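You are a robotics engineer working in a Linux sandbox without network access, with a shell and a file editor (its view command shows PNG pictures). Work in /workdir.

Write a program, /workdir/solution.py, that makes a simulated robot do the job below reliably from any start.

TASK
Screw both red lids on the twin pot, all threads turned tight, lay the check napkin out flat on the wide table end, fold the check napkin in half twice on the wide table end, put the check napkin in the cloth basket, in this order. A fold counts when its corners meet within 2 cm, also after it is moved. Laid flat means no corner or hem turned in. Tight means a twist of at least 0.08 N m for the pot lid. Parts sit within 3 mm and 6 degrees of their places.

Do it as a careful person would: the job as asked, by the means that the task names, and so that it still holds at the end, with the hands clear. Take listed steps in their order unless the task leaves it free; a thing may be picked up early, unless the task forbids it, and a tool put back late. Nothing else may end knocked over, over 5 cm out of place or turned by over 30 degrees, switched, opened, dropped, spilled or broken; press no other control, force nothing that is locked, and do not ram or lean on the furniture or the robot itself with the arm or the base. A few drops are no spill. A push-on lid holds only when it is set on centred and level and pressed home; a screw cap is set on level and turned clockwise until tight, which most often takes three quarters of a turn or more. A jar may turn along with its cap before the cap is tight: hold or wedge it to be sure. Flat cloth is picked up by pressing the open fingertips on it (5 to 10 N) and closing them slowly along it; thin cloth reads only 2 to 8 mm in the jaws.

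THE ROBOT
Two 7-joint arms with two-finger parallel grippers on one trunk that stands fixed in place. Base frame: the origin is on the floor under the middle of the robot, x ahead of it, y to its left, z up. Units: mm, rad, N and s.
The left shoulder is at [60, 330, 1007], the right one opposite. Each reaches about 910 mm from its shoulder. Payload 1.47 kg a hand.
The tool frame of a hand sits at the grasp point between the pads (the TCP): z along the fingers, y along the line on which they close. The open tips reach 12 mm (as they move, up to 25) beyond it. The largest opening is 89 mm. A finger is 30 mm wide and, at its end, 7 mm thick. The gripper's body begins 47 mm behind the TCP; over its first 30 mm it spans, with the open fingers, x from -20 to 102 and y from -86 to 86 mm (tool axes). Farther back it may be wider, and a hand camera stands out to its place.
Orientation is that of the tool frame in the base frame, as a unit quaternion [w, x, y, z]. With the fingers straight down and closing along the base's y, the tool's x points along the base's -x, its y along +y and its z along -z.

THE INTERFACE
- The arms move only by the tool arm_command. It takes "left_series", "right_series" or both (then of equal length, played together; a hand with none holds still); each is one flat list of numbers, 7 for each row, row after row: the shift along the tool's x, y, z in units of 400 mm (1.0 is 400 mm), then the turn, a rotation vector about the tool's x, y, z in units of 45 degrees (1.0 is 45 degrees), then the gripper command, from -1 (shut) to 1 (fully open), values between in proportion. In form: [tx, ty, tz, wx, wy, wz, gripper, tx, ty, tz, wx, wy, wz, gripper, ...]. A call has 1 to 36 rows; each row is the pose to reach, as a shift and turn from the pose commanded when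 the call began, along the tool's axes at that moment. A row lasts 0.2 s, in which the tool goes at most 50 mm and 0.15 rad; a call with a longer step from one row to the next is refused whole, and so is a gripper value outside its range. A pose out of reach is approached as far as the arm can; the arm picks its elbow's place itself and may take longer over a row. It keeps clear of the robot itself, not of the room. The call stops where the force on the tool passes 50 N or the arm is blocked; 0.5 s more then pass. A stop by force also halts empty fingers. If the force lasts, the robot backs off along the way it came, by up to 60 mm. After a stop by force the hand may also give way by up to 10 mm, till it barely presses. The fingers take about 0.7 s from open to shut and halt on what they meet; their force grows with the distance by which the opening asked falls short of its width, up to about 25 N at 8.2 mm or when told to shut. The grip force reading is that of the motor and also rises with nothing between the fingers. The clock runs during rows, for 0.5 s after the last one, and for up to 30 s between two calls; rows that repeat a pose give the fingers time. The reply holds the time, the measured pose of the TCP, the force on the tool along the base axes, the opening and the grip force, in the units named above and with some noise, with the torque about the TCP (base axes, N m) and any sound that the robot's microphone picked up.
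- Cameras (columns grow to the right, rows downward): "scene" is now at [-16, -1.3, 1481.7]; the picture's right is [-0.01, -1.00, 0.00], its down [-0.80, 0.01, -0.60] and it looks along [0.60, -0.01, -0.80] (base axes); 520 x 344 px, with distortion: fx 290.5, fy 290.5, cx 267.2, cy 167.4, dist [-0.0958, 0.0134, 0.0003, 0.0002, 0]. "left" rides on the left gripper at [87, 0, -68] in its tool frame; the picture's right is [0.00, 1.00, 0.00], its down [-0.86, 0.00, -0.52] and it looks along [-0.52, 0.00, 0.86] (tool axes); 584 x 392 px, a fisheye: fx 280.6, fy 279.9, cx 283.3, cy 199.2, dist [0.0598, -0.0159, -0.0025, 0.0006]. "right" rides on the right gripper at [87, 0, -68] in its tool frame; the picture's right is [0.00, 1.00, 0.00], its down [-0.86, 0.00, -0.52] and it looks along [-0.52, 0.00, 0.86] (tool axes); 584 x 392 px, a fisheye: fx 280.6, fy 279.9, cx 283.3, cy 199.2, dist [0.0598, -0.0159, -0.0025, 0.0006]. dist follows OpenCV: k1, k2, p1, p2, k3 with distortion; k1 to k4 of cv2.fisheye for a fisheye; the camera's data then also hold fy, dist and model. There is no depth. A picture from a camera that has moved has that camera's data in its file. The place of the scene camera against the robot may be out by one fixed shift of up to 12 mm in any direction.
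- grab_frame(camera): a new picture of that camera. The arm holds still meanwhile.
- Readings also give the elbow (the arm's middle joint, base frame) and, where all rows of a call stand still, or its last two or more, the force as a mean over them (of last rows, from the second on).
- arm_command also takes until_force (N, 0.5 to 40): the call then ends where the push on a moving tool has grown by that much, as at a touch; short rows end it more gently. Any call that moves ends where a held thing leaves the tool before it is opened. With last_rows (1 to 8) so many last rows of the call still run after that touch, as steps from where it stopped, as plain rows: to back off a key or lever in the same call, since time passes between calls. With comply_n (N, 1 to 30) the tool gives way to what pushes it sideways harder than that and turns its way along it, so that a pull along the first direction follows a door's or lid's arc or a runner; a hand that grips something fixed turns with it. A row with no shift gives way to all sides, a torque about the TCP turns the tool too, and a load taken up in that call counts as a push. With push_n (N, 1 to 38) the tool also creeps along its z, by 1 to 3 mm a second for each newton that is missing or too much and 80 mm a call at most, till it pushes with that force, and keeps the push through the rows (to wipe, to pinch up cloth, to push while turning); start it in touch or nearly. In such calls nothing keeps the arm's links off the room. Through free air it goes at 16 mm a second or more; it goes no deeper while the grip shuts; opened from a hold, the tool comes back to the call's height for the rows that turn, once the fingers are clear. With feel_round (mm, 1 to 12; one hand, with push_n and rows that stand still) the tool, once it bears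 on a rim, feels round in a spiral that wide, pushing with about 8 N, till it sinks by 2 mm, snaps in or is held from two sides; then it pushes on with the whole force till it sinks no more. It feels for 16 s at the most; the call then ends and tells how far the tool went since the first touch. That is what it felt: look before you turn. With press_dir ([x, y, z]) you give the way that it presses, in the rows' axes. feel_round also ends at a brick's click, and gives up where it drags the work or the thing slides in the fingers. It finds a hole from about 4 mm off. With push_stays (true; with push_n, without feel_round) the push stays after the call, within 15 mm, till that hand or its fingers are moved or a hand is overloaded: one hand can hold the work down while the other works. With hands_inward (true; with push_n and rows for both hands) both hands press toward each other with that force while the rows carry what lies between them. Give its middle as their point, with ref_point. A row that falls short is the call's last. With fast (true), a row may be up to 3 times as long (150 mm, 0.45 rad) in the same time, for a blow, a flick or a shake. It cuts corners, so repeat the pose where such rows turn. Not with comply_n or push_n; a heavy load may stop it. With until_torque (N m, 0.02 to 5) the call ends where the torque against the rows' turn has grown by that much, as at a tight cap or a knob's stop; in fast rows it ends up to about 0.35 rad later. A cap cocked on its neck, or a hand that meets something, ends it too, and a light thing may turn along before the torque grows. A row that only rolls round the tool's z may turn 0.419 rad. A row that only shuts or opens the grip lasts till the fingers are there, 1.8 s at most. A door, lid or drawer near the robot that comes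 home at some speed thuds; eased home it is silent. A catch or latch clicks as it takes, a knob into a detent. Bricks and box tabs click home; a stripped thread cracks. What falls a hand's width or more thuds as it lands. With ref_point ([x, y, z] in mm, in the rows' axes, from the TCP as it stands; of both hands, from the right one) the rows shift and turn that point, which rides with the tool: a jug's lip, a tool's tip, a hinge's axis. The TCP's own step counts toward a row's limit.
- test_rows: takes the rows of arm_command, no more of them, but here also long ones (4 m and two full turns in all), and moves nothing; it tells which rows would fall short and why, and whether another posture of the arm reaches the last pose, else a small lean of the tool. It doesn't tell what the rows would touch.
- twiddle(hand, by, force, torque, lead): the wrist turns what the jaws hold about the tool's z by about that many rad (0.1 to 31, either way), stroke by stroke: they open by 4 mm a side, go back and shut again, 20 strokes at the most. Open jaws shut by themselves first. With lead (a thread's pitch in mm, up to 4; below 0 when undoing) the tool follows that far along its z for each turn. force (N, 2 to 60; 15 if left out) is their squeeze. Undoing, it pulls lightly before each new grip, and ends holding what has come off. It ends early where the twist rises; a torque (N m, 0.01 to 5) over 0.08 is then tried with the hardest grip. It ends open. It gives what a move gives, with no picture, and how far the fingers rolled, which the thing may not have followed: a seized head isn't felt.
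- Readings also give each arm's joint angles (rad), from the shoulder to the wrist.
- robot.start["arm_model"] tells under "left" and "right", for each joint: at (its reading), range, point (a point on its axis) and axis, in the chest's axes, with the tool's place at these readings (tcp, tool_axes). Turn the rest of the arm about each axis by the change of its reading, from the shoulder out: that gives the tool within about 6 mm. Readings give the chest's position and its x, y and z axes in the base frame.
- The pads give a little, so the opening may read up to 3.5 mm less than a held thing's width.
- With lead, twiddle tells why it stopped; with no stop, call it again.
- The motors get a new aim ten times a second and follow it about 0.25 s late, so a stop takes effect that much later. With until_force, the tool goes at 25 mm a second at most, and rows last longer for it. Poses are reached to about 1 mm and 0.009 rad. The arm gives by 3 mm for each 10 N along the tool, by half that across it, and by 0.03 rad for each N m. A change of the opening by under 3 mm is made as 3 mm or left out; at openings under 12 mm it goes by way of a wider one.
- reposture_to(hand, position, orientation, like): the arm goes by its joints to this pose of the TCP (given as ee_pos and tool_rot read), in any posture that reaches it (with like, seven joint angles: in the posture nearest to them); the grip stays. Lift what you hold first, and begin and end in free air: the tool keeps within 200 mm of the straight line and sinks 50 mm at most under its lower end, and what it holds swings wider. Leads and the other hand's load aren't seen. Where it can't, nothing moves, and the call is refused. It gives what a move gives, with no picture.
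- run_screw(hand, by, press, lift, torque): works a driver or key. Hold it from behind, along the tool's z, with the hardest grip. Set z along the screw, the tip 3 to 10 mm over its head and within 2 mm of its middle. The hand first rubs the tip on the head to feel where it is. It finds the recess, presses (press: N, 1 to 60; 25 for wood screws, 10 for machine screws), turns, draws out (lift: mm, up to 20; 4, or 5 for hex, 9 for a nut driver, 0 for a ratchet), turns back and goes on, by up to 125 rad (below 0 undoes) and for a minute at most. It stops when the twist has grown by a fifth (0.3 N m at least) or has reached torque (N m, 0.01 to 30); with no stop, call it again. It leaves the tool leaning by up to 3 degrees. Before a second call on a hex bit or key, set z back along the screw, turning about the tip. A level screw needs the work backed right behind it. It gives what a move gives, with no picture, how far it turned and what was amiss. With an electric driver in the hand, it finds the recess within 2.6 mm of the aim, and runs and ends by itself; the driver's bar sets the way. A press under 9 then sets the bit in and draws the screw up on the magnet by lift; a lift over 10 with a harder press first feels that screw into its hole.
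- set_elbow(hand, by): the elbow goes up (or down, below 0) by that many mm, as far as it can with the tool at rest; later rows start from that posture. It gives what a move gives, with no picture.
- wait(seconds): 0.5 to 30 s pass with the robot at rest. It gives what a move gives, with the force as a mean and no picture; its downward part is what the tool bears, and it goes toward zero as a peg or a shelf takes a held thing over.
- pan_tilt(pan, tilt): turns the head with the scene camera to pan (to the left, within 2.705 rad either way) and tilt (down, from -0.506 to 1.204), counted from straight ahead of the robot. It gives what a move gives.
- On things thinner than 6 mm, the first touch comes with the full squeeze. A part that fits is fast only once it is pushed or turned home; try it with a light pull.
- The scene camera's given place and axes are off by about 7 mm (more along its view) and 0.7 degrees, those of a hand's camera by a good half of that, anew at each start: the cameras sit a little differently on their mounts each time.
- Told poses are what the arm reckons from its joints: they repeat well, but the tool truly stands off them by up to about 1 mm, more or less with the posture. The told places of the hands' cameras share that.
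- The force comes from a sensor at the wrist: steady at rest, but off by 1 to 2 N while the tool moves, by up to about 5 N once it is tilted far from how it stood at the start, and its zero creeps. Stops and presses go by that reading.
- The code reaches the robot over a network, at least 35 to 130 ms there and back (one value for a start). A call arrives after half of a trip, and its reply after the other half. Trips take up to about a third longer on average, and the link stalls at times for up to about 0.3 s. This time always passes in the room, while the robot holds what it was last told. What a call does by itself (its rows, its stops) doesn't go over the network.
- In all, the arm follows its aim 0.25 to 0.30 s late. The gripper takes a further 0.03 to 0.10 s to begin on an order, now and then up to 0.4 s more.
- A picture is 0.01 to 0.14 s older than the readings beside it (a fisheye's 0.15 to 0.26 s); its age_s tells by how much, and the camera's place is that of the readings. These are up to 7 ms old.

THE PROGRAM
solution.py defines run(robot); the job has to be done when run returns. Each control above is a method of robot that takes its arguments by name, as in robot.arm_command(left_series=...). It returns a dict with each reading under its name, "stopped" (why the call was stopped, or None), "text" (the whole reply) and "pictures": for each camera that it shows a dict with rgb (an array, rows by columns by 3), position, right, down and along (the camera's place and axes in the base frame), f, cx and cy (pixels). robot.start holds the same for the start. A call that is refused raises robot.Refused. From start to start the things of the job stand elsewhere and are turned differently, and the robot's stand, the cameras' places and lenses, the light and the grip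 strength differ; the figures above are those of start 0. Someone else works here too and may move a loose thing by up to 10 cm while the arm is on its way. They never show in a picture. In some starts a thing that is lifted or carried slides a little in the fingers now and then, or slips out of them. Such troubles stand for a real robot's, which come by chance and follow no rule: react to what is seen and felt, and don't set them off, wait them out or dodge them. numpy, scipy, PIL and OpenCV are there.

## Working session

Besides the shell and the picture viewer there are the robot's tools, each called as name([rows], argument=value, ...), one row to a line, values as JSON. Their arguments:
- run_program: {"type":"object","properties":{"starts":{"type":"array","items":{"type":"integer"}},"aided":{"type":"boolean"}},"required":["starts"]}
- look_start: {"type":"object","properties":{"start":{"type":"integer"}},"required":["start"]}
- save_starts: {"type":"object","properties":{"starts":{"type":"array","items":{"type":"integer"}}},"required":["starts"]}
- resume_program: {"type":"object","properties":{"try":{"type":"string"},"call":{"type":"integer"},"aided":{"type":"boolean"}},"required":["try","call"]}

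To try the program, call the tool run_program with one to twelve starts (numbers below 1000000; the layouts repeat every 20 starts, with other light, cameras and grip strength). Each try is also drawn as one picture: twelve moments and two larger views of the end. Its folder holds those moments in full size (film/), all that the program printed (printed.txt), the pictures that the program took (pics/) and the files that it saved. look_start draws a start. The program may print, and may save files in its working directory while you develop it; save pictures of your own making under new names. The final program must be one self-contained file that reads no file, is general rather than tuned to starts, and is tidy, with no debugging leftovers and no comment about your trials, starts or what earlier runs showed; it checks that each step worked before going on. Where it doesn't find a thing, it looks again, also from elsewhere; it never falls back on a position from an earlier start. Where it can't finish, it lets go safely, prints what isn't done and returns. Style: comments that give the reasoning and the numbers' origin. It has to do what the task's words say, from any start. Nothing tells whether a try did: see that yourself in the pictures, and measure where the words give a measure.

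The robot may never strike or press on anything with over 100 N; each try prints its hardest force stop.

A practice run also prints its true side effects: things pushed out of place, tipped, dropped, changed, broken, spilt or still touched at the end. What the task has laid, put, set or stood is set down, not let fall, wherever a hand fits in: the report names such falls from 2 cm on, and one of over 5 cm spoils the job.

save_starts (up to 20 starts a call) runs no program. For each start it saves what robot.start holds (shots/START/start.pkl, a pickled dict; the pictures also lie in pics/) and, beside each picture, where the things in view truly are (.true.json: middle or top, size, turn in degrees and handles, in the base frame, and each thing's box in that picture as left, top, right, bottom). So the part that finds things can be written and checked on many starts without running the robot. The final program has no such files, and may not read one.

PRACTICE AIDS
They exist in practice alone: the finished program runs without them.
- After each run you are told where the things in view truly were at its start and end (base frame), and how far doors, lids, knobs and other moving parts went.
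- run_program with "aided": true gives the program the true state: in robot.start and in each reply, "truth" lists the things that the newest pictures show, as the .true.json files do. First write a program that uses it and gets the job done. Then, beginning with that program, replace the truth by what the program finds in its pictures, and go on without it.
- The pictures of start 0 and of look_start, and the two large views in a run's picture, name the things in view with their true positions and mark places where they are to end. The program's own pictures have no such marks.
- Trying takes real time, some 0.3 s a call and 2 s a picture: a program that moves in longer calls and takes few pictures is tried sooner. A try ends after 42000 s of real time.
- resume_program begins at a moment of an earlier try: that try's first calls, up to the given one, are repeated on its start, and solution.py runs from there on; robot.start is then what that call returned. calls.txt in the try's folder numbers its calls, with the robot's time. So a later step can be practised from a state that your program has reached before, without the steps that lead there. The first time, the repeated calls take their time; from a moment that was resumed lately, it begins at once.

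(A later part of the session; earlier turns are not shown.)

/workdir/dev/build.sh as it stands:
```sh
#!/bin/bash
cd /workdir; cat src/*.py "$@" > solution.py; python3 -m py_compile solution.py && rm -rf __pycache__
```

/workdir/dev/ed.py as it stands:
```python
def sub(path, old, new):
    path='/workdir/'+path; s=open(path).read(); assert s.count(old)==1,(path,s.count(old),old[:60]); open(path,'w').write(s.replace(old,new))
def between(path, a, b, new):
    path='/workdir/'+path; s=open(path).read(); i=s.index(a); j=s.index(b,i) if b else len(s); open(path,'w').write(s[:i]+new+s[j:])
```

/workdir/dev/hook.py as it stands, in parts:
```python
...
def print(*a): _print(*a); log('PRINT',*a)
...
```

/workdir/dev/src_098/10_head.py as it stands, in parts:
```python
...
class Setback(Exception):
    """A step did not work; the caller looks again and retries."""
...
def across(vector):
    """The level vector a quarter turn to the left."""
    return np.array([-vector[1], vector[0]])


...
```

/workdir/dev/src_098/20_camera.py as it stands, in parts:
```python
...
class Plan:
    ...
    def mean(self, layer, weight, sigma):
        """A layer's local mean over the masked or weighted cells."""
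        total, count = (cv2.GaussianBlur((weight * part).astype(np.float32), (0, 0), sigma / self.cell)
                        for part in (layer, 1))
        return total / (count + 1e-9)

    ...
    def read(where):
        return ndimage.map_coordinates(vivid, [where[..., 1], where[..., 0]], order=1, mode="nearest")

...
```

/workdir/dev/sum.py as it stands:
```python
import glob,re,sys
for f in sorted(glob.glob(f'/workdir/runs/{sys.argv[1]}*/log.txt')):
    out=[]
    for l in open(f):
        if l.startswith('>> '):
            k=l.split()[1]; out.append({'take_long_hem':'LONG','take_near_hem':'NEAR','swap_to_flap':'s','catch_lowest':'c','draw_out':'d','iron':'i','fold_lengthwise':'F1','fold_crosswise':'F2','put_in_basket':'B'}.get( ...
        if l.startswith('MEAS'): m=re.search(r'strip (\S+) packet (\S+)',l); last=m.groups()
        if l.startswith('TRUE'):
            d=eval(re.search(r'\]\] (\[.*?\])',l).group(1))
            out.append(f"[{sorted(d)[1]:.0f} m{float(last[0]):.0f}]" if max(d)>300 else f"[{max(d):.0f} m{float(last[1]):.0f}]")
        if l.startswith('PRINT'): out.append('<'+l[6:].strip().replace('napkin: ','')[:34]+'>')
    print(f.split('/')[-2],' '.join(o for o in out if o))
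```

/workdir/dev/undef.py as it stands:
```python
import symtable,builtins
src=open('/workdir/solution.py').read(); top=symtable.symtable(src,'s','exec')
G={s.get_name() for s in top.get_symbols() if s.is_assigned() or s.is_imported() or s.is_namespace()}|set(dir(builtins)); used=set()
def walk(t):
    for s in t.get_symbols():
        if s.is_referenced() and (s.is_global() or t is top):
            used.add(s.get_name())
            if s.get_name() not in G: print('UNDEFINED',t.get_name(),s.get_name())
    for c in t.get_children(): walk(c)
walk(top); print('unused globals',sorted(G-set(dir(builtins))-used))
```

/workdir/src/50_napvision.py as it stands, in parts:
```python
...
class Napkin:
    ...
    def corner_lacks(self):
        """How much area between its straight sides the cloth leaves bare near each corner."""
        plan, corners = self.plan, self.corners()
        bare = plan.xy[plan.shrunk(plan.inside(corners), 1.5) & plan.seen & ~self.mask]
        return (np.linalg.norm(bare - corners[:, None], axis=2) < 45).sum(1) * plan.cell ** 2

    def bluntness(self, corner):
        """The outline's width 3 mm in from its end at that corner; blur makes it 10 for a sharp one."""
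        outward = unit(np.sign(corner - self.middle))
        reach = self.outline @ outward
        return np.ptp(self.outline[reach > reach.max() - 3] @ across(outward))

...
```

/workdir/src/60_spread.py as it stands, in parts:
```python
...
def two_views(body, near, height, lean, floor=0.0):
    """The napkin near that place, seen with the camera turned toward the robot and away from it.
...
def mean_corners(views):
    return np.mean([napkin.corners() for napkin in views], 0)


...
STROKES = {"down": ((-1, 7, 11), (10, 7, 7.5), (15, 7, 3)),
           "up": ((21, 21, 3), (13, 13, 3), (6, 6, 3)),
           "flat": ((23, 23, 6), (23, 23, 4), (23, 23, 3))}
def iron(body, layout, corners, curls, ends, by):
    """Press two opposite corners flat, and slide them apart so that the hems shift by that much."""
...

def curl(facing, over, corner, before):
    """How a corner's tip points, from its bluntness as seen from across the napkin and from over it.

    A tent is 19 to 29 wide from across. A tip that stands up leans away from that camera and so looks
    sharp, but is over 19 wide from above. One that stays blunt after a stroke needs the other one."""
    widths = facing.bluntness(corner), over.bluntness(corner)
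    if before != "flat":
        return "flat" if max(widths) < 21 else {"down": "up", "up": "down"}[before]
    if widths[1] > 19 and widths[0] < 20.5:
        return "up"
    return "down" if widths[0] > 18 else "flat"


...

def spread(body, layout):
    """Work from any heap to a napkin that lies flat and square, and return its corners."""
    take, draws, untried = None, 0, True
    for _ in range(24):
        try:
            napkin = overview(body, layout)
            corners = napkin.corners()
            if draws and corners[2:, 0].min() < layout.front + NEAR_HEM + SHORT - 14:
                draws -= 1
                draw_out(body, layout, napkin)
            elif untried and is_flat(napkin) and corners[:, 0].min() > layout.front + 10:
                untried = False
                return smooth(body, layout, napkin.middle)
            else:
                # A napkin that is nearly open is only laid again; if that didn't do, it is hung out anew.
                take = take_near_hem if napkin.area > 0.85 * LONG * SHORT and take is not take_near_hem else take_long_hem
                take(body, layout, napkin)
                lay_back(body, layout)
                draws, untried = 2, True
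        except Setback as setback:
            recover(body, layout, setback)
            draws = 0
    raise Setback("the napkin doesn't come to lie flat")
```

```bash
cd /workdir && python3 - <<'E'
exec(open('/workdir/dev/ed.py').read())
sub('src/60_spread.py','"up": ((21, 21, 3), (13, 13, 3), (6, 6, 3))','"up": ((26, 26, 3), (16, 16, 3), (6, 6, 3))')
between('src/60_spread.py',"def curl(","def spread(",'''def curl(views, corners, index, before):
    """How a corner's tip points, as seen from across the napkin and from over it; before is its last stroke.

    A tent is 21 to 29 wide from across. A tip that stands up leans away from that camera and so looks
    sharp, but from above it is over 19 wide or leaves 100 square mm bare."""
    facing, over = views if index < 2 else views[::-1]
    widths = facing.bluntness(corners[index]), over.bluntness(corners[index])
    if before in ("down", "up"):
        # One that stays blunt after a stroke needs the other one.
        return "flat" if max(widths) < 21 else {"down": "up", "up": "down"}[before]
    if widths[0] > 20.5:
        return "down"
    return "up" if widths[1] > 19 or before is None and over.corner_lacks()[index] > 90 else "flat"


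def smooth(body, layout, middle):
    """Make the open napkin square and its corners flat, and return them.

    The weave keeps some shear from hanging by a diagonal. By as much the first fold's layers would lie
    apart, and from 4 mm on a pinch loses the lower one. A curled tip would turn in as its hem lands."""
    diagonals, curls = [{"left": 0, "right": 2}, {"left": 3, "right": 1}], [None] * 4
    for attempt, limit in enumerate((2, 2, 2.5, 2.5, 3, np.inf)):
        views = two_views(body, middle, 410, 0)
        corners, shear = mean_corners(views), np.mean([napkin.shear() for napkin in views])
        curls = [curl(views, corners, index, curls[index]) if attempt < 4 else "flat" for index in range(4)]
        # A round tip leaves up to 200 square mm bare, a corner that is turned in 290 or more.
        lacks = np.mean([napkin.corner_lacks() for napkin in views], 0)
        if any(lack > 240 and way == "flat" for lack, way in zip(lacks, curls)):
            raise Setback("a corner is turned in")
        longer, shorter = diagonals if shear > 0 else diagonals[::-1]
        strokes = [(ends, by) for ends, by in ((longer, 0), (shorter, abs(shear)))
                   if by > limit or any(curls[index] != "flat" for index in ends.values())]
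        if not strokes:
            return corners
        for ends, by in strokes:
            iron(body, layout, corners, curls, ends, by)


''')
E
cat src/40_lidvision.py src/45_lids.py; grep -n -E "^(>>|PRINT|HANG|LOWEST)" runs/108_start190/log.txt | head -12; awk '/>> catch_lowest/{f=1} f{print} /PRINT/{exit}' runs/108_start190/log.txt | sed -E 's/ j=\[[^]]*\]//g; s/ tz[-0-9.]+//g' | cut -c1-260
```

```text
# ---------------------------------------------------------------- seeing the pot and the lids

LID_YAW = 270.0        # the jaws close along the tray, and the camera is on the left
LID_OPENING = 72.0
LID_GRIP = 1.5         # the fingertips end this far above the lid's lower edge


def lid_red(rgb):
    """High on a lid's top; lower on the dark red table, the lid's ribbed side and all else."""
    return rgb[..., 0] - 0.7 * rgb[..., 1]


def ring_layers(plan, layer, radius, sectors=24):
    """For every cell as a centre, the layer's values at that radius in each direction."""
    layer = cv2.GaussianBlur(layer.astype(np.float32), (0, 0), 0.8 / plan.cell)
    return np.array([cv2.warpAffine(layer, np.float32([[1, 0, -step[1]], [0, 1, -step[0]]]), layer.shape[::-1])
                     for step in heading(np.arange(sectors) * 360 / sectors) * radius / plan.cell])


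def peaks(plan, score, least, apart):
    """Places of the score's maxima that reach least, best first."""
    score, found = score.copy(), []
    while score.max() >= least:
        found.append(plan.xy[np.unravel_index(score.argmax(), score.shape)])
        score[np.linalg.norm(plan.xy - found[-1], axis=-1) < apart] = -np.inf
    return found


def fit_circle(view, centre, z, radius, response):
    """Centre and radius of a level circle near the given one.

    response turns the colours along each spoke (0.2 mm apart) into a peak on the circle."""
    spokes = heading(np.arange(0, 360, 4))
    centre = np.array(centre[:2], float)
    for window in (3.0, 1.6):
        radii = radius + np.arange(-25, 26) * 0.2
        places = centre + radii[:, None] * spokes[:, None]
        rgb, seen = view.sample(np.dstack([places, np.full(places.shape[:2], z)]))
        strength = np.where(np.abs(radii - radius) <= window, response(rgb), -np.inf)
        good = seen.all(1) & (strength.max(1) > 0.25 * np.median(strength.max(1)))
        if good.mean() < 0.4:
            raise Setback("a round outline is hidden")
        hits = places[np.arange(len(spokes)), strength.argmax(1)][good]
        fit = least_squares(lambda c: np.linalg.norm(hits - c[:2], axis=1) - c[2], [*centre, radius],
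                            loss="cauchy", f_scale=0.25).x
        centre, radius = fit[:2], fit[2]
    return centre, radius


def find_lids(view, centre, half, z, doubt=np.inf):
    """Middles of the lids' tops that lie about on the level z; within doubt of it, z is trusted."""
    plan = Plan(view, centre, half, z)
    red = lid_red(plan.rgb)
    # A lid is an evenly red disc whose colour falls off in nearly every direction.
    inner = ring_layers(plan, red, LID_RADIUS - 4)
    outer = ring_layers(plan, np.where(plan.seen, red, 0), LID_RADIUS + 4)
    score = np.percentile(inner - outer, 20, axis=0)
    score[(np.percentile(inner, 15, axis=0) < 50) | (plan.redness < 0.35)] = 0
    lids = []
    for guess in peaks(plan, score, 14, 1.8 * LID_RADIUS):
        middle, radius = fit_circle(view, guess, z, LID_RADIUS,
                                    lambda rgb: -ndimage.gaussian_filter1d(lid_red(rgb), 3, axis=1, order=1))
        # A top off the level z looks too large or small; scaling it back finds its true level.
        level = view.place[2] + (z - view.place[2]) * (LID_RADIUS - 0.2) / radius
        if abs(level - z) < 18:
            level = z if abs(level - z) < doubt else level
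            lids.append(np.array([*view.onto([*middle, z], level), level]))
    return lids


def find_necks(view, centre, half):
    """Middles of the pots' open necks."""
    plan = Plan(view, centre, half, RIM_Z)
    # The rim is a thin lavender ring, lighter than the wall on either side, round a filling.
    blue = plan.rgb[..., 2]
    lavender = (plan.blueness > 0.15) & (np.abs(plan.redness) < 0.3)
    ridge = blue - cv2.GaussianBlur(blue, (0, 0), 2.5)
    score = np.clip(ring_layers(plan, ridge, RIM_RADIUS, 36), -10, 10).mean(0)
    score[(ring_layers(plan, lavender, RIM_RADIUS - 0.5).mean(0) < 0.6) | (plan.redness > 0.55)
          | (ring_layers(plan, lavender, 8, 8).mean(0) > 0.6)] = 0
    return [fit_circle(view, guess, RIM_Z, RIM_RADIUS,
                       lambda rgb: -ndimage.gaussian_filter1d(rgb[..., 2], 4, axis=1, order=2))[0]
            for guess in peaks(plan, score, 3, 2 * RIM_RADIUS)]


def lid_edge(view, pose):
    """How far toward the camera the held lid's lower edge lies from its place in a centred grip."""
    toward, shifts = -heading(pose.yaw), np.arange(-12, 12.1, 0.2)
    places = pose.tip[:2] + LID_RADIUS * heading(bearing(toward) + np.arange(-30, 31, 3))[:, None] + shifts[:, None] * toward
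    rgb = view.sample(np.dstack([places, np.full(places.shape[:2], pose.tip[2] - LID_GRIP)]))[0] + 4
    # The edge is seen against the tray or the pot, neither of which is red.
    redness = np.clip(np.log(rgb[..., 0] / rgb[..., 1]), 0.3, 1.1).mean(0)
    return float(shifts[ndimage.gaussian_filter1d(redness, 3, order=1).argmin()])


class Tray:
    """The tray with the pot and the loose lids, as one view shows them."""

    def __init__(self, view, centre, layout):
        self.plan = Plan(view, centre, 240, TABLE_Z + TRAY_FLOOR, 2.0)
        self.green = tray_cells(self.plan, np.abs(self.plan.xy[..., 0] - layout.spot(TABLE_DEPTH / 2)[0]) < TABLE_DEPTH / 2)
        if self.plan.area(self.green) < 70 * 70:
            raise Setback("the tray is not in view")
        self.outline = footprint(self.plan, self.green, TRAY_HEIGHT)
        self.middle = self.plan.xy[self.plan.inside(self.outline)].mean(0)
        # Each neck is open, or it has a lid whose top is some 4 mm above the rim.
        sites = [(place, False) for place in find_necks(view, self.middle, 190)]
        sites += [(lid[:2], True) for lid in find_lids(view, self.middle, 190, RIM_Z + 5)]
        pairs = [pair for pair in combinations(sites, 2) if abs(distance(pair[0][0], pair[1][0]) - NECK_SPACING) < 9]
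        if not pairs:
            raise Setback("the pot is not in view")
        self.open = [place for place, capped in pairs[0] if not capped]
        self.capped = [place for place, capped in pairs[0] if capped]
        self.lids = [lid[:2] for lid in find_lids(view, self.middle, 240, TABLE_Z + TRAY_FLOOR + LID_HEIGHT)]

    def floor(self, place):
        return TRAY_FLOOR if depth_in(self.outline, place) > 0 else 0.0

    def grip_yaw(self, lid):
        """The yaw that keeps the open fingers clear of the tray's wall, the other lid and the pot."""
        others = [(place, LID_RADIUS) for place in self.lids if distance(place, lid) > LID_RADIUS]
        others += [(place, 50.0) for place in self.open + self.capped]    # the knuckles pass the pot's walls

        def room(yaw):
            points = [lid + side * (LID_OPENING / 2 + 4) * heading(yaw + 90) + width * heading(yaw)
                      for side in (1, -1) for width in (-15, 0, 15)]
            gaps = [distance(point, place) - radius for point in points for place, radius in others]
            return min(10, *gaps, *(abs(depth_in(self.outline, point) - 2) - 2 for point in points)) - abs(yaw - LID_YAW) / 100

        return float(max(range(180, 331, 5), key=room))

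    def free_place(self, lid):
        """The roomiest place on the tray once that lid is lifted."""
        free = self.green | (np.linalg.norm(self.plan.xy - lid, axis=-1) < LID_RADIUS + 12) & self.plan.inside(self.outline)
        room = ndimage.distance_transform_edt(self.plan.closed(free, 10))
        return self.plan.xy[np.unravel_index(room.argmax(), room.shape)]


# ---------------------------------------------------------------- screwing the lids on

LID_HAND = "right"
HOVER = RIM_Z + 17     # fingertips and a held lid pass over the pot and a lid on it
SEATED = RIM_Z - 7     # a lid's lower edge where its thread takes; a turn then draws it 3.3 mm down
PUSH = 9               # N; the pot's friction on the tray then holds some 0.4 N m
TIGHT = 0.17           # N m, over twice what is asked; a running thread takes 0.03


def look_aside(body, place, pose, offset):
    """A view of that place, hovering so far aside that neither fingers nor a held lid hide it.

    Lids and necks are seen at the same yaw and slant, so the camera's errors cancel between them."""
    body.go(LID_HAND, replace(pose, tip=np.array([*place + offset * heading(pose.yaw), HOVER])), step=30, rest=2)
    return body.look(LID_HAND)


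def home_in(body, place, pose, offset, find):
    """The exact place of what find sees nearest to that place, following it if it has been moved."""
    for _ in range(3):
        found = find(look_aside(body, place, pose, offset), place)
        if not found:
            break
        nearest = min(found, key=lambda thing: distance(thing[:2], place))
        if distance(nearest[:2], place) < 6:
            return nearest
        place = nearest[:2]
    raise Setback("a lid or a neck is not where it was seen")


def grip_lid(body, place, yaw, bottom, doubt):
    """Take hold of the lid near that place whose lower edge is about on the level bottom."""
    pose = Pose(np.zeros(3), yaw, opening=LID_OPENING)
    *lid, top = home_in(body, place, pose, 35, lambda view, near: find_lids(view, near, 70, bottom + LID_HEIGHT, doubt))
    body.go(LID_HAND, replace(pose, tip=np.array([*lid, HOVER])), rest=1)
    free, goal = body.force(LID_HAND)[2], replace(pose, tip=np.array([*lid, top - LID_HEIGHT + LID_GRIP]))
    if (body.go(LID_HAND, goal, step=5, until_force=5) or body.force(LID_HAND)[2] > free + 3.5
            or distance(body.pose(LID_HAND).tip, goal.tip) > 3):
        raise Setback("a finger landed on something")
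    body.grip([LID_HAND], 0)
    if abs(body.opening(LID_HAND) - 2 * LID_RADIUS) > 4:
        raise Setback("the lid is not in the fingers")


def leave_lid(body):
    body.grip([LID_HAND], max(LID_OPENING - 4, body.opening(LID_HAND)), rest=1)
    pose = body.pose(LID_HAND)
    body.go(LID_HAND, replace(pose, tip=np.array([*pose.tip[:2], max(HOVER, pose.tip[2])])), step=25)


def set_back(body, place):
    """Set the held lid down on the tray, where it comes to lie level again."""
    pose = body.pose(LID_HAND)
    body.go(LID_HAND, *(replace(pose, tip=np.array([*spot, HOVER])) for spot in (pose.tip[:2], place)), step=20)
    body.go(LID_HAND, replace(pose, tip=above(place, TRAY_FLOOR - 1)), step=5, until_force=4)


def turn(body, by, pace=10, **how):
    """Turn the lid clockwise, pace degrees a row, while pressing it down."""
    pose = body.pose(LID_HAND)
    return body.go(LID_HAND, replace(pose, yaw=pose.yaw - by), rows=int(np.ceil(abs(by) / pace)), **{"push_n": PUSH, **how})


def seated(body):
    return body.pose(LID_HAND).tip[2] - LID_GRIP < SEATED + 2.5


def start_thread(body):
    """With the lid touching the neck, see that it drops over the rim and runs freely."""
    if not seated(body):
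        turn(body, -30, push_n=5)
    if not seated(body):
        body.go(LID_HAND, body.pose(LID_HAND), rows=4, push_n=8, feel_round=6)
    yaw = body.pose(LID_HAND).yaw
    if not seated(body) or turn(body, 90, until_torque=0.1):
        turn(body, body.pose(LID_HAND).yaw - yaw - 20, push_n=3)
        raise Setback("the lid doesn't take the thread")


def fetch_lid(body, tray, lid, neck):
    """Bring a loose lid onto an open neck and start its thread; failing that, set it back on the tray."""
    grip_lid(body, lid, tray.grip_yaw(lid), TABLE_Z + tray.floor(lid), doubt=6)
    pose = body.pose(LID_HAND)
    pose = Pose(pose.tip, pose.yaw)
    try:
        body.go(LID_HAND, replace(pose, tip=np.array([*pose.tip[:2], HOVER])), step=20)
        neck = home_in(body, neck, pose, 52, lambda view, near: find_necks(view, near, 150))
        if abs(lid_edge(look_aside(body, neck, pose, 0), body.pose(LID_HAND))) > 2.5:
            raise Setback("the lid has slid in the fingers")
        body.go(LID_HAND, replace(pose, tip=np.array([*neck, SEATED - 3])), step=3, until_force=4)
        start_thread(body)
    except Setback:
        if abs(body.opening(LID_HAND) - 2 * LID_RADIUS) < 8:
            set_back(body, tray.free_place(lid))
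        raise


def wrist_room(body):
    """How many degrees the wrist can still turn clockwise, of the 335 it has."""
    pose = body.pose(LID_HAND)
    return pose.yaw - arm_bearing(LID_HAND, pose.tip) - 10


def regrip(body):
    """Take the lid anew with the wrist wound back."""
    held = body.pose(LID_HAND)
    # The push has bent the arm; it is eased first, or the open fingers would sink.
    body.go(LID_HAND, held.shifted([0, 0, 4]), replace(held.shifted([0, 0, 6]), opening=LID_OPENING - 4), rest=2)
    body.go(LID_HAND, Pose(held.tip, held.yaw, opening=LID_OPENING - 4))
    body.go(LID_HAND, replace(body.pose(LID_HAND), yaw=held.yaw + 240))
    body.grip([LID_HAND], 0)


def tighten(body):
    """Turn the held lid till the wrist feels it tight; the thread has about one turn."""
    for _ in range(5):
        if wrist_room(body) < 90:
            regrip(body)
        if turn(body, wrist_room(body) - 48, until_torque=0.05):
            # The seat takes 0.005 N m more for each degree, and then comes a hard stop.
            for _ in range(16):
                turn(body, 3, 1.5)
                if body.twist(LID_HAND) >= TIGHT:
                    if not seated(body):
                        raise Setback("the lid is cocked")
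                    return
    raise Setback("the lid doesn't get tight")


def see_tray(body, layout, attempt):
    """The tray from above; from another side and from higher up on later attempts."""
    centre = layout.tray.mean(0)
    yaw, height = ((LID_YAW, 280), (180, 330), (100, 300))[attempt % 3]
    return Tray(body.look_at(LID_HAND, above(centre, 30), height, yaw, lean=8), centre, layout)


def screw_lids(body, layout):
    """Go on till both necks show a lid that has been felt tight."""
    tight, setbacks = [], 0
    while setbacks < 8:
        try:
            tray = see_tray(body, layout, setbacks)
            layout.tray, layout.pot = tray.outline, tray.open + tray.capped
            loose = [lid for lid in tray.capped if all(distance(lid, done) > 15 for done in tight)]
            if loose:
                grip_lid(body, loose[0], LID_YAW, SEATED, doubt=0)
            elif not tray.open:
                return
            elif tray.lids:
                # Each lid goes on the neck on its own side of the tray.
                fetch_lid(body, tray, *(min(places, key=lambda place: place[1]) for places in (tray.lids, tray.open)))
            else:
                raise Setback("a lid is not in view")
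            tighten(body)
            tight.append(body.pose(LID_HAND).tip[:2])
        except Setback as setback:
            print("lids:", setback)
            setbacks += 1
        leave_lid(body)
    raise Setback("too many setbacks")
8:>> make_room
13:>> take_long_hem
21:>> catch_lowest
28:LOWEST [664, -64, 976] 1.0
34:PRINT napkin: the napkin is not in the fingers
35:>> put_down
46:>> take_long_hem
54:>> catch_lowest
61:LOWEST None inf
67:LOWEST [536, -29, 1030] 3.0
73:HANG 288  l:c2@26 r:c0@133
75:>> catch_lowest
>> catch_lowest
#14 t=38.4 R[622,2,700] y240 l[50,29] e3.0 op2.7 F[-0.6,-0.4,0.0] L[350,440,240] y180 l[0,0] e0.4 op88.8 F[0.0,0.0,0.1]     | [[667,-67,962],[593,28,1208],[629,25,1422],[538,-25,1051]] top1438 o0.07
#15 t=42.3 reposture left [0.159, -0.632, -0.433, 2.498, -0.264, 1.243, -0.11] [0.435, 0.098, -0.438, 2.731, 2.021, 1.557, -2.836] 
#16 t=43.7 L[457,89,225] y115 l[41,-86] e0.1 op88.8 F[-0.9,-3.1,-4.3]     | [[668,-66,961],[593,24,1207],[629,25,1421],[541,-33,1050]] top1437 o0.07
#17 pic left
#18 t=45.9 L[657,182,224] y115 l[40,-86] e1.2 op88.8 F[-0.6,-3.3,-4.3]     | [[668,-65,961],[593,24,1207],[629,25,1421],[541,-33,1050]] top1437 o0.07
#19 pic left
LOWEST [664, -64, 976] 1.0
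#20 t=47.6 L[617,36,261] y115 l[40,-86] e1.1 op88.8 F[-0.4,-2.9,-4.3]     | [[668,-66,961],[593,25,1206],[629,25,1421],[541,-33,1050]] top1437 o0.07
#21 t=49.6 L[674,-87,262] y115 l[40,-86] e0.9 op88.8 F[-0.6,-3.3,-4.4]     | [[674,-80,964],[596,22,1206],[629,25,1421],[532,-28,1052]] top1437 o0.07
#22 t=66.0 L[673,-87,262] y115 l[40,-86] e0.3 op2.3 F[-0.7,-3.2,-4.5]     | [[670,-78,964],[593,22,1206],[629,25,1421],[535,-36,1051]] top1437 o0.07
#23 t=70.0 L[530,244,400] y90 l[0,0] e0.6 op2.3 F[-0.2,-2.4,-0.2] R[529,-194,401] y270 l[0,0] e1.9 op2.3 F[0.0,1.9,0.0]     | [[531,260,1132],[481,-98,982],[514,-176,1121],[520,91,977]] top1147 o0.17
#24 t=71.8 L[531,271,400] y90 l[0,0] e0.8 op0.0 F[0.2,0.0,0.2] R[530,-224,400] y270 l[0,0] e1.3 op2.3 F[0.0,-0.2,-0.1]  {'until_force': 1.5}   | [[473,-239,724],[482,-238,927],[519,-204,1109],[514,-306,767]] top1132 o0.09
PRINT napkin: the napkin is not in the fingers
```

```bash
cd /workdir && cat > dev/full.py <<'E'
class TimeUp(BaseException): pass
CAP=1150
_ov2=overview
def overview(b,L):
    if b.readings['clock']>CAP: raise TimeUp
    return _ov2(b,L)
_run=run
def run(robot):
    f=robot.pan_tilt
    def g(**k): _N[0]+=1; return f(**k)
    robot.pan_tilt=g
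    try: _run(robot)
    except TimeUp: print('TIME UP')
    print('real',round(_time.time()-_T0))
E
dev/build.sh dev/hook.py dev/full.py && python3 dev/undef.py
```

```text
UNDEFINED start STATES
unused globals ['_L', '_pic', 'start']
```

run_program(starts=[196,197,198,199,200,201,202,203,207,209,211,213], aided=true)

```text
start 196: the program ran to its end; ended at 745 s after 307 calls; force stops 0; side effects: none; picture: runs/109_start196/film.png
truly, at the start (base frame, mm): twin pot middle [533.0, -192.0, 759.0], turned -85.0 degrees; pot lid middle [425.0, -155.0, 731.0], turned -85.0 degrees; pot lid middle [432.0, -245.0, 731.0], turned -85.0 degrees; check napkin middle [531.0, 120.0, 739.0], its own corners [[468.0, 174.0, 724.0], [510.0, 40.0, 731.0], [483.0, 9.0, 738.0], [575.0, 194.0, 721.0]], 30% lying open; wide table end top [515.0, 100.0, 720.0], turned 90.0 degrees; cloth basket top [443.0, 497.0, 724.0], turned -91.0 degrees; pot tray middle [478.0, -196.0, 726.0], turned -85.0 degrees; cloth basket middle [443.0, 497.0, 737.0], turned -91.0 degrees
truly, at the end (base frame, mm): twin pot middle [536.0, -190.0, 759.0], turned -87.0 degrees; pot lid middle [534.0, -149.0, 790.0], turned -86.0 degrees; pot lid middle [539.0, -231.0, 790.0], turned -87.0 degrees; check napkin middle [440.0, 494.0, 726.0], its own corners [[506.0, 393.0, 732.0], [496.0, 394.0, 729.0], [497.0, 392.0, 731.0], [505.0, 393.0, 725.0]], 26% lying open; wide table end top [515.0, 100.0, 720.0], turned 90.0 degrees; cloth basket top [443.0, 497.0, 724.0], turned -91.0 degrees; cloth basket middle [443.0, 497.0, 737.0], turned -91.0 degrees; dish cloth middle [431.0, -501.0, 723.0], its own corners [[494.0, -557.0, 721.0], [495.0, -550.0, 723.0], [492.0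, -550.0, 724.0], [489.0, -555.0, 725.0]], 27% lying open; food container middle [610.0, -490.0, 746.0], turned 94.0 degrees; pot tray middle [480.0, -195.0, 726.0], turned -86.0 degrees; pastry brush middle [645.0, 640.0, 726.0], turned -94.0 degrees
napkin: the far hand holds the upper layer only
done
real 2943

start 197: the program ran to its end; ended at 425 s after 190 calls; force stops 0; side effects: none; picture: runs/109_start197/film.png
truly, at the start (base frame, mm): twin pot middle [642.0, -302.0, 759.0], turned -83.0 degrees; pot lid middle [533.0, -270.0, 731.0], turned -83.0 degrees; pot lid middle [544.0, -360.0, 731.0], turned -83.0 degrees; check napkin middle [631.0, 20.0, 739.0], its own corners [[568.0, 74.0, 724.0], [610.0, -60.0, 731.0], [583.0, -90.0, 738.0], [675.0, 94.0, 721.0]], 30% lying open; wide table end top [615.0, 0.0, 720.0], turned 90.0 degrees; cloth basket top [578.0, 404.0, 724.0], turned -100.0 degrees; cloth basket middle [578.0, 404.0, 737.0], turned -100.0 degrees; dish cloth middle [531.0, -601.0, 723.0], its own corners [[594.0, -657.0, 721.0], [595.0, -650.0, 723.0], [592.0, -650.0, 724.0], [589.0, -655.0, 725.0]], 27% lying open; food container middle [710.0, -590.0, 746.0], turned 94.0 degrees
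truly, at the end (base frame, mm): twin pot middle [646.0, -302.0, 759.0], turned -84.0 degrees; pot lid middle [641.0, -261.0, 790.0], turned -84.0 degrees; pot lid middle [650.0, -343.0, 790.0], turned -84.0 degrees; check napkin middle [571.0, 407.0, 726.0], its own corners [[617.0, 298.0, 729.0], [613.0, 297.0, 728.0], [612.0, 294.0, 734.0], [619.0, 298.0, 728.0]], 27% lying open; wide table end top [615.0, 0.0, 720.0], turned 90.0 degrees; cloth basket top [578.0, 404.0, 724.0], turned -100.0 degrees; cloth basket middle [578.0, 404.0, 737.0], turned -100.0 degrees; dish cloth middle [531.0, -601.0, 723.0], its own corners [[594.0, -657.0, 721.0], [595.0, -650.0, 723.0], [592.0, -650.0, 724.0], [589.0, -655.0, 725.0]], 27% lying open; pot tray middle [590.0, -309.0, 726.0], turned -83.0 degrees
done
real 1815

start 198: the program ran to its end; ended at 435 s after 193 calls; force stops 0; side effects: none; picture: runs/109_start198/film.png
truly, at the start (base frame, mm): twin pot middle [635.0, -241.0, 759.0], turned -77.0 degrees; pot lid middle [522.0, -220.0, 731.0], turned -77.0 degrees; pot lid middle [543.0, -308.0, 731.0], turned -77.0 degrees; check napkin middle [631.0, 70.0, 739.0], its own corners [[568.0, 124.0, 724.0], [610.0, -10.0, 731.0], [583.0, -40.0, 738.0], [675.0, 144.0, 721.0]], 30% lying open; wide table end top [615.0, 50.0, 720.0], turned 90.0 degrees; cloth basket top [560.0, 464.0, 724.0], turned -91.0 degrees; dish cloth middle [531.0, -551.0, 723.0], its own corners [[594.0, -607.0, 721.0], [595.0, -600.0, 723.0], [592.0, -600.0, 724.0], [589.0, -605.0, 725.0]], 27% lying open; cloth basket middle [560.0, 464.0, 737.0], turned -91.0 degrees
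truly, at the end (base frame, mm): twin pot middle [638.0, -241.0, 759.0], turned -80.0 degrees; pot lid middle [631.0, -201.0, 790.0], turned -81.0 degrees; pot lid middle [646.0, -281.0, 790.0], turned -80.0 degrees; check napkin middle [556.0, 464.0, 726.0], its own corners [[617.0, 359.0, 729.0], [613.0, 361.0, 729.0], [611.0, 360.0, 730.0], [614.0, 360.0, 727.0]], 26% lying open; wide table end top [615.0, 50.0, 720.0], turned 90.0 degrees; cloth basket top [560.0, 464.0, 724.0], turned -91.0 degrees; cloth basket middle [560.0, 464.0, 737.0], turned -91.0 degrees; dish cloth middle [531.0, -551.0, 723.0], its own corners [[594.0, -607.0, 721.0], [595.0, -600.0, 723.0], [592.0, -600.0, 724.0], [589.0, -605.0, 725.0]], 27% lying open; pot tray middle [584.0, -253.0, 726.0], turned -77.0 degrees; food container middle [710.0, -540.0, 746.0], turned 94.0 degrees
lids: the lid is not in the fingers
done
real 1740

start 199: the program ran to its end; ended at 1356 s after 547 calls; force stops 0; side effects: none; picture: runs/109_start199/film.png
truly, at the start (base frame, mm): twin pot middle [590.0, -360.0, 759.0], turned -90.0 degrees; pot lid middle [485.0, -315.0, 731.0], turned -90.0 degrees; pot lid middle [485.0, -405.0, 731.0], turned -90.0 degrees; check napkin middle [581.0, -30.0, 739.0], its own corners [[518.0, 24.0, 724.0], [560.0, -110.0, 731.0], [533.0, -141.0, 738.0], [625.0, 44.0, 721.0]], 30% lying open; wide table end top [565.0, -50.0, 720.0], turned 90.0 degrees; cloth basket top [511.0, 367.0, 724.0], turned -84.0 degrees; cloth basket middle [511.0, 367.0, 737.0], turned -84.0 degrees; dish cloth middle [481.0, -651.0, 723.0], its own corners [[544.0, -707.0, 721.0], [545.0, -700.0, 723.0], [542.0, -700.0, 724.0], [539.0, -705.0,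 725.0]], 27% lying open; pastry brush middle [695.0, 490.0, 726.0], turned -94.0 degrees; food container middle [660.0, -640.0, 746.0], turned 94.0 degrees
truly, at the end (base frame, mm): twin pot middle [617.0, -357.0, 759.0], turned -74.0 degrees; check napkin middle [462.0, -29.0, 716.0], its own corners [[581.0, -245.0, 721.0], [601.0, 163.0, 723.0], [370.0, 181.0, 682.0], [352.0, -207.0, 674.0]], 82% lying open; wide table end top [565.0, -50.0, 720.0], turned 90.0 degrees; cloth basket top [511.0, 367.0, 724.0], turned -84.0 degrees; cloth basket middle [511.0, 367.0, 737.0], turned -84.0 degrees; pot tray middle [553.0, -375.0, 726.0], turned -74.0 degrees
lids: the lid is not in the fingers
napkin: the far hand holds the upper layer only
napkin: found no long hem
napkin: the far hand holds the upper layer only
TIME UP
real 7185

start 200: the program ran to its end; ended at 470 s after 201 calls; force stops 0; side effects: none; picture: runs/109_start200/film.png
truly, at the start (base frame, mm): twin pot middle [602.0, -281.0, 759.0], turned -98.0 degrees; pot lid middle [504.0, -222.0, 731.0], turned -98.0 degrees; pot lid middle [491.0, -311.0, 731.0], turned -98.0 degrees; check napkin middle [581.0, 20.0, 739.0], its own corners [[518.0, 74.0, 724.0], [560.0, -60.0, 731.0], [533.0, -91.0, 738.0], [625.0, 94.0, 721.0]], 30% lying open; wide table end top [565.0, 0.0, 720.0], turned 90.0 degrees; cloth basket top [538.0, 342.0, 724.0], turned -94.0 degrees; pot tray middle [547.0, -274.0, 726.0], turned -98.0 degrees; cloth basket middle [538.0, 342.0, 737.0], turned -94.0 degrees; food container middle [660.0, -590.0, 746.0], turned 94.0 degrees; square plate middle [930.0, -101.0, 738.0], turned 90.0 degrees
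truly, at the end (base frame, mm): twin pot middle [619.0, -293.0, 759.0], turned -93.0 degrees; pot lid middle [622.0, -252.0, 790.0], turned -91.0 degrees; pot lid middle [617.0, -334.0, 790.0], turned -93.0 degrees; check napkin middle [533.0, 380.0, 726.0], its own corners [[590.0, 278.0, 730.0], [591.0, 276.0, 731.0], [591.0, 275.0, 734.0], [591.0, 279.0, 730.0]], 26% lying open; wide table end top [565.0, 0.0, 720.0], turned 90.0 degrees; cloth basket top [542.0, 379.0, 724.0], turned -92.0 degrees; cloth basket middle [542.0, 379.0, 737.0], turned -92.0 degrees; dish cloth middle [481.0, -601.0, 723.0], its own corners [[544.0, -657.0, 721.0], [545.0, -650.0, 723.0], [542.0, -650.0, 724.0], [539.0, -655.0, 725.0]], 27% lying open; pot tray middle [560.0, -294.0, 726.0], turned -90.0 degrees; food container middle [660.0, -590.0, 746.0], turned 94.0 degrees; pastry brush middle [695.0, 540.0, 726.0], turned -94.0 degrees
done
real 1747

start 201: the program ran to its end; ended at 1264 s after 512 calls; force stops 0; side effects: none; picture: runs/109_start201/film.png
truly, at the start (base frame, mm): twin pot middle [733.0, -419.0, 759.0], turned -90.0 degrees; pot lid middle [627.0, -375.0, 731.0], turned -90.0 degrees; pot lid middle [628.0, -465.0, 731.0], turned -90.0 degrees; check napkin middle [731.0, -79.0, 739.0], its own corners [[668.0, -26.0, 724.0], [710.0, -160.0, 731.0], [683.0, -190.0, 738.0], [775.0, -6.0, 721.0]], 30% lying open; wide table end top [715.0, -100.0, 720.0], turned 90.0 degrees; cloth basket top [667.0, 238.0, 724.0], turned -89.0 degrees; dish cloth middle [631.0, -701.0, 723.0], its own corners [[694.0, -757.0, 721.0], [695.0, -750.0, 723.0], [692.0, -750.0, 724.0], [689.0, -755.0, 725.0]], 27% lying open
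truly, at the end (base frame, mm): twin pot middle [738.0, -420.0, 759.0], turned -92.0 degrees; pot lid middle [740.0, -379.0, 790.0], turned -90.0 degrees; pot lid middle [737.0, -461.0, 790.0], turned -92.0 degrees; check napkin middle [664.0, 257.0, 727.0], its own corners [[728.0, 155.0, 730.0], [724.0, 156.0, 730.0], [724.0, 155.0, 731.0], [728.0, 156.0, 727.0]], 26% lying open; wide table end top [715.0, -100.0, 720.0], turned 90.0 degrees; cloth basket top [666.0, 260.0, 724.0], turned -90.0 degrees; pot tray middle [680.0, -420.0, 726.0], turned -90.0 degrees; cloth basket middle [666.0, 260.0, 737.0], turned -90.0 degrees
lids: a round outline is hidden
napkin: the far hand holds the upper layer only
napkin: the far hand holds the upper layer only
napkin: the far hand holds the upper layer only
done
real 5071

start 202: the program ran to its end; ended at 785 s after 343 calls; force stops 0; side effects: none; picture: runs/109_start202/film.png
truly, at the start (base frame, mm): twin pot middle [538.0, -239.0, 759.0], turned -95.0 degrees; pot lid middle [438.0, -184.0, 731.0], turned -95.0 degrees; pot lid middle [429.0, -274.0, 731.0], turned -95.0 degrees; check napkin middle [531.0, 70.0, 739.0], its own corners [[468.0, 124.0, 724.0], [510.0, -10.0, 731.0], [483.0, -41.0, 738.0], [575.0, 144.0, 721.0]], 30% lying open; wide table end top [515.0, 50.0, 720.0], turned 90.0 degrees; cloth basket top [478.0, 394.0, 724.0], turned -101.0 degrees; pot tray middle [483.0, -234.0, 726.0], turned -95.0 degrees; cloth basket middle [478.0, 394.0, 737.0], turned -101.0 degrees
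truly, at the end (base frame, mm): twin pot middle [553.0, -258.0, 759.0], turned -90.0 degrees; pot lid middle [553.0, -217.0, 790.0], turned -90.0 degrees; pot lid middle [553.0, -299.0, 790.0], turned -90.0 degrees; check napkin middle [478.0, 434.0, 727.0], its own corners [[525.0, 325.0, 728.0], [525.0, 325.0, 729.0], [524.0, 323.0, 733.0], [526.0, 325.0, 727.0]], 26% lying open; wide table end top [515.0, 50.0, 720.0], turned 90.0 degrees; cloth basket top [484.0, 432.0, 724.0], turned -100.0 degrees; cloth basket middle [484.0, 432.0, 737.0], turned -100.0 degrees; dish cloth middle [431.0, -551.0, 723.0], its own corners [[494.0, -607.0, 721.0], [495.0, -600.0, 723.0], [492.0, -600.0, 724.0], [489.0, -605.0, 725.0]], 27% lying open; pot tray middle [495.0, -260.0, 726.0], turned -89.0 degrees; food container middle [610.0, -540.0, 746.0], turned 94.0 degrees; pastry brush middle [645.0, 590.0, 726.0], turned -94.0 degrees
napkin: no place to pinch the napkin
napkin: stopped in row 12 (left hand): the held thing left the tool; the commanded pose is now the measured one
done
real 3090

start 203: the program ran to its end; ended at 62 s after 36 calls; force stops 0; side effects: none; picture: runs/109_start203/film.png
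truly, at the start (base frame, mm): twin pot middle [687.0, -292.0, 759.0], turned -94.0 degrees; pot lid middle [585.0, -240.0, 731.0], turned -94.0 degrees; pot lid middle [579.0, -330.0, 731.0], turned -94.0 degrees; check napkin middle [681.0, 20.0, 739.0], its own corners [[618.0, 74.0, 724.0], [660.0, -60.0, 731.0], [633.0, -91.0, 738.0], [725.0, 94.0, 721.0]], 30% lying open; wide table end top [665.0, 0.0, 720.0], turned 90.0 degrees; cloth basket top [609.0, 397.0, 724.0], turned -94.0 degrees; pot tray middle [632.0, -289.0, 726.0], turned -94.0 degrees; cloth basket middle [609.0, 397.0, 737.0], turned -94.0 degrees
truly, at the end (base frame, mm): twin pot middle [687.0, -292.0, 759.0], turned -94.0 degrees; pot lid middle [585.0, -240.0, 731.0], turned -94.0 degrees; pot lid middle [579.0, -330.0, 731.0], turned -94.0 degrees; check napkin middle [681.0, 20.0, 739.0], its own corners [[618.0, 74.0, 724.0], [660.0, -60.0, 731.0], [633.0, -91.0, 738.0], [725.0, 94.0, 721.0]], 30% lying open; wide table end top [665.0, 0.0, 720.0], turned 90.0 degrees; cloth basket top [609.0, 397.0, 724.0], turned -94.0 degrees; cloth basket middle [609.0, 397.0, 737.0], turned -94.0 degrees; dish cloth middle [581.0, -601.0, 723.0], its own corners [[644.0, -657.0, 721.0], [645.0, -650.0, 723.0], [642.0, -650.0, 724.0], [639.0, -655.0, 725.0]], 27% lying open; pot tray middle [632.0, -289.0, 726.0], turned -94.0 degrees
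lids: the pot is not in view
lids: the pot is not in view
lids: the pot is not in view
lids: the pot is not in view
lids: the pot is not in view
lids: the pot is not in view
lids: the pot is not in view
lids: the pot is not in view
not done: screwing the lids on; folding the napkin into the basket (too many setbacks)
real 58

start 207: the program ran to its end; ended at 693 s after 291 calls; force stops 0; side effects: none; picture: runs/109_start207/film.png
truly, at the start (base frame, mm): twin pot middle [690.0, -310.0, 759.0], turned -90.0 degrees; pot lid middle [585.0, -265.0, 731.0], turned -90.0 degrees; pot lid middle [585.0, -355.0, 731.0], turned -90.0 degrees; check napkin middle [681.0, 21.0, 739.0], its own corners [[618.0, 74.0, 724.0], [660.0, -60.0, 731.0], [633.0, -90.0, 738.0], [725.0, 94.0, 721.0]], 30% lying open; wide table end top [665.0, 0.0, 720.0], turned 90.0 degrees; cloth basket top [643.0, 409.0, 724.0], turned -89.0 degrees; dish cloth middle [581.0, -601.0, 723.0], its own corners [[644.0, -657.0, 721.0], [645.0, -650.0, 723.0], [642.0, -650.0, 724.0], [639.0, -655.0, 725.0]], 27% lying open; food container middle [760.0, -590.0, 746.0], turned 94.0 degrees; cloth basket middle [643.0, 409.0, 737.0], turned -89.0 degrees
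truly, at the end (base frame, mm): twin pot middle [695.0, -311.0, 759.0], turned -92.0 degrees; pot lid middle [696.0, -271.0, 790.0], turned -91.0 degrees; pot lid middle [694.0, -352.0, 790.0], turned -92.0 degrees; check napkin middle [641.0, 411.0, 727.0], its own corners [[712.0, 316.0, 725.0], [708.0, 315.0, 736.0], [709.0, 313.0, 735.0], [700.0, 318.0, 733.0]], 26% lying open; wide table end top [665.0, 0.0, 720.0], turned 90.0 degrees; cloth basket top [643.0, 409.0, 724.0], turned -89.0 degrees; dish cloth middle [581.0, -601.0, 723.0], its own corners [[644.0, -657.0, 721.0], [645.0, -650.0, 723.0], [642.0, -650.0, 724.0], [639.0, -655.0, 725.0]], 27% lying open; cloth basket middle [643.0, 409.0, 737.0], turned -89.0 degrees; pot tray middle [638.0, -310.0, 726.0], turned -90.0 degrees
napkin: the far hand holds the upper layer only
done
real 2879

start 209: the program ran to its end; ended at 1174 s after 488 calls; force stops 0; side effects: none; picture: runs/109_start209/film.png
truly, at the start (base frame, mm): twin pot middle [683.0, -279.0, 759.0], turned -107.0 degrees; pot lid middle [595.0, -206.0, 731.0], turned -107.0 degrees; pot lid middle [569.0, -292.0, 731.0], turned -107.0 degrees; check napkin middle [681.0, 71.0, 739.0], its own corners [[618.0, 124.0, 724.0], [660.0, -10.0, 731.0], [633.0, -40.0, 738.0], [725.0, 144.0, 721.0]], 30% lying open; wide table end top [665.0, 50.0, 720.0], turned 90.0 degrees; cloth basket top [616.0, 481.0, 724.0], turned -97.0 degrees; dish cloth middle [581.0, -551.0, 723.0], its own corners [[644.0, -607.0, 721.0], [645.0, -600.0, 723.0], [642.0, -600.0, 724.0], [639.0, -605.0, 725.0]], 27% lying open; cloth basket middle [616.0, 481.0, 737.0], turned -97.0 degrees; food container middle [760.0,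 -540.0, 746.0], turned 94.0 degrees
truly, at the end (base frame, mm): twin pot middle [687.0, -280.0, 759.0], turned -112.0 degrees; pot lid middle [702.0, -242.0, 790.0], turned -110.0 degrees; pot lid middle [672.0, -318.0, 790.0], turned -112.0 degrees; check napkin middle [631.0, 95.0, 726.0], its own corners [[666.0, 268.0, 724.0], [664.0, -86.0, 721.0], [673.0, -78.0, 726.0], [667.0, 268.0, 725.0]], 40% lying open; wide table end top [665.0, 50.0, 720.0], turned 90.0 degrees; cloth basket top [616.0, 481.0, 724.0], turned -97.0 degrees; pot tray middle [632.0, -264.0, 726.0], turned -107.0 degrees; cloth basket middle [616.0, 481.0, 737.0], turned -97.0 degrees; wide bowl middle [1012.0, 174.0, 761.0], turned 90.0 degrees; ribbed bowl middle [1020.0, 329.0, 761.0], turned 90.0 degrees; pastry wrapper middle [1048.0, 188.0, 730.0], its own corners [[1067.0, 169.0, 740.0], [1058.0, 211.0, 747.0], [1030.0, 207.0, 724.0], [1031.0, 163.0, 724.0]], 93% lying open; pastry brush middle [795.0, 590.0, 726.0], turned -94.0 degrees
napkin: after the second fold the corners lie some 34 mm apart
napkin: found no long hem
napkin: the hanging napkin's corner can't be caught
napkin: the hanging napkin's corner can't be caught
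napkin: the far hand holds the upper layer only
TIME UP
real 5943

start 211: the program ran to its end; ended at 497 s after 213 calls; force stops 0; side effects: none; picture: runs/109_start211/film.png
truly, at the start (base frame, mm): twin pot middle [638.0, -282.0, 759.0], turned -86.0 degrees; pot lid middle [531.0, -244.0, 731.0], turned -86.0 degrees; pot lid middle [536.0, -334.0, 731.0], turned -86.0 degrees; check napkin middle [631.0, 20.0, 739.0], its own corners [[568.0, 74.0, 724.0], [610.0, -60.0, 731.0], [583.0, -90.0, 738.0], [675.0, 94.0, 721.0]], 30% lying open; wide table end top [615.0, 0.0, 720.0], turned 90.0 degrees; cloth basket top [590.0, 350.0, 724.0], turned -92.0 degrees; pot tray middle [583.0, -286.0, 726.0], turned -86.0 degrees; cloth basket middle [590.0, 350.0, 737.0], turned -92.0 degrees
truly, at the end (base frame, mm): twin pot middle [646.0, -294.0, 759.0], turned -89.0 degrees; pot lid middle [645.0, -253.0, 790.0], turned -90.0 degrees; pot lid middle [646.0, -335.0, 790.0], turned -89.0 degrees; check napkin middle [587.0, 384.0, 726.0], its own corners [[648.0, 284.0, 729.0], [648.0, 283.0, 730.0], [646.0, 284.0, 736.0], [649.0, 285.0, 728.0]], 26% lying open; wide table end top [615.0, 0.0, 720.0], turned 90.0 degrees; cloth basket top [593.0, 385.0, 724.0], turned -90.0 degrees; dish cloth middle [531.0, -601.0, 723.0], its own corners [[594.0, -657.0, 721.0], [595.0, -650.0, 723.0], [592.0, -650.0, 724.0], [589.0, -655.0, 725.0]], 27% lying open; cloth basket middle [593.0, 385.0, 737.0], turned -90.0 degrees; pot tray middle [587.0, -298.0, 726.0], turned -86.0 degrees
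done
real 1939

start 213: the program ran to its end; ended at 521 s after 239 calls; force stops 0; side effects: none; picture: runs/109_start213/film.png
truly, at the start (base frame, mm): twin pot middle [536.0, -323.0, 759.0], turned -87.0 degrees; pot lid middle [429.0, -284.0, 731.0], turned -87.0 degrees; pot lid middle [434.0, -374.0, 731.0], turned -87.0 degrees; check napkin middle [531.0, 20.0, 739.0], its own corners [[468.0, 74.0, 724.0], [510.0, -60.0, 731.0], [483.0, -91.0, 738.0], [575.0, 94.0, 721.0]], 30% lying open; wide table end top [515.0, 0.0, 720.0], turned 90.0 degrees; cloth basket top [476.0, 331.0, 724.0], turned -88.0 degrees; pot tray middle [481.0, -326.0, 726.0], turned -87.0 degrees; cloth basket middle [476.0, 331.0, 737.0], turned -88.0 degrees; food container middle [610.0, -590.0, 746.0], turned 94.0 degrees; dish cloth middle [431.0, -601.0, 723.0], its own corners [[494.0, -657.0, 721.0], [495.0, -650.0, 723.0], [492.0, -650.0, 724.0], [489.0, -655.0, 725.0]], 27% lying open
truly, at the end (base frame, mm): twin pot middle [539.0, -323.0, 759.0], turned -87.0 degrees; pot lid middle [537.0, -283.0, 790.0], turned -87.0 degrees; pot lid middle [542.0, -364.0, 790.0], turned -89.0 degrees; check napkin middle [466.0, 354.0, 726.0], its own corners [[529.0, 257.0, 728.0], [531.0, 255.0, 729.0], [530.0, 253.0, 729.0], [530.0, 255.0, 728.0]], 26% lying open; wide table end top [515.0, 0.0, 720.0], turned 90.0 degrees; cloth basket top [473.0, 358.0, 724.0], turned -89.0 degrees; cloth basket middle [473.0, 358.0, 737.0], turned -89.0 degrees; pot tray middle [483.0, -326.0, 726.0], turned -87.0 degrees; dish cloth middle [431.0, -601.0, 723.0], its own corners [[494.0, -657.0, 721.0], [495.0, -650.0, 723.0], [492.0, -650.0, 724.0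], [489.0, -655.0, 725.0]], 27% lying open; food container middle [610.0, -590.0, 746.0], turned 94.0 degrees; pastry brush middle [645.0, 540.0, 726.0], turned -94.0 degrees
lids: the lid has slid in the fingers
done
real 2118
```

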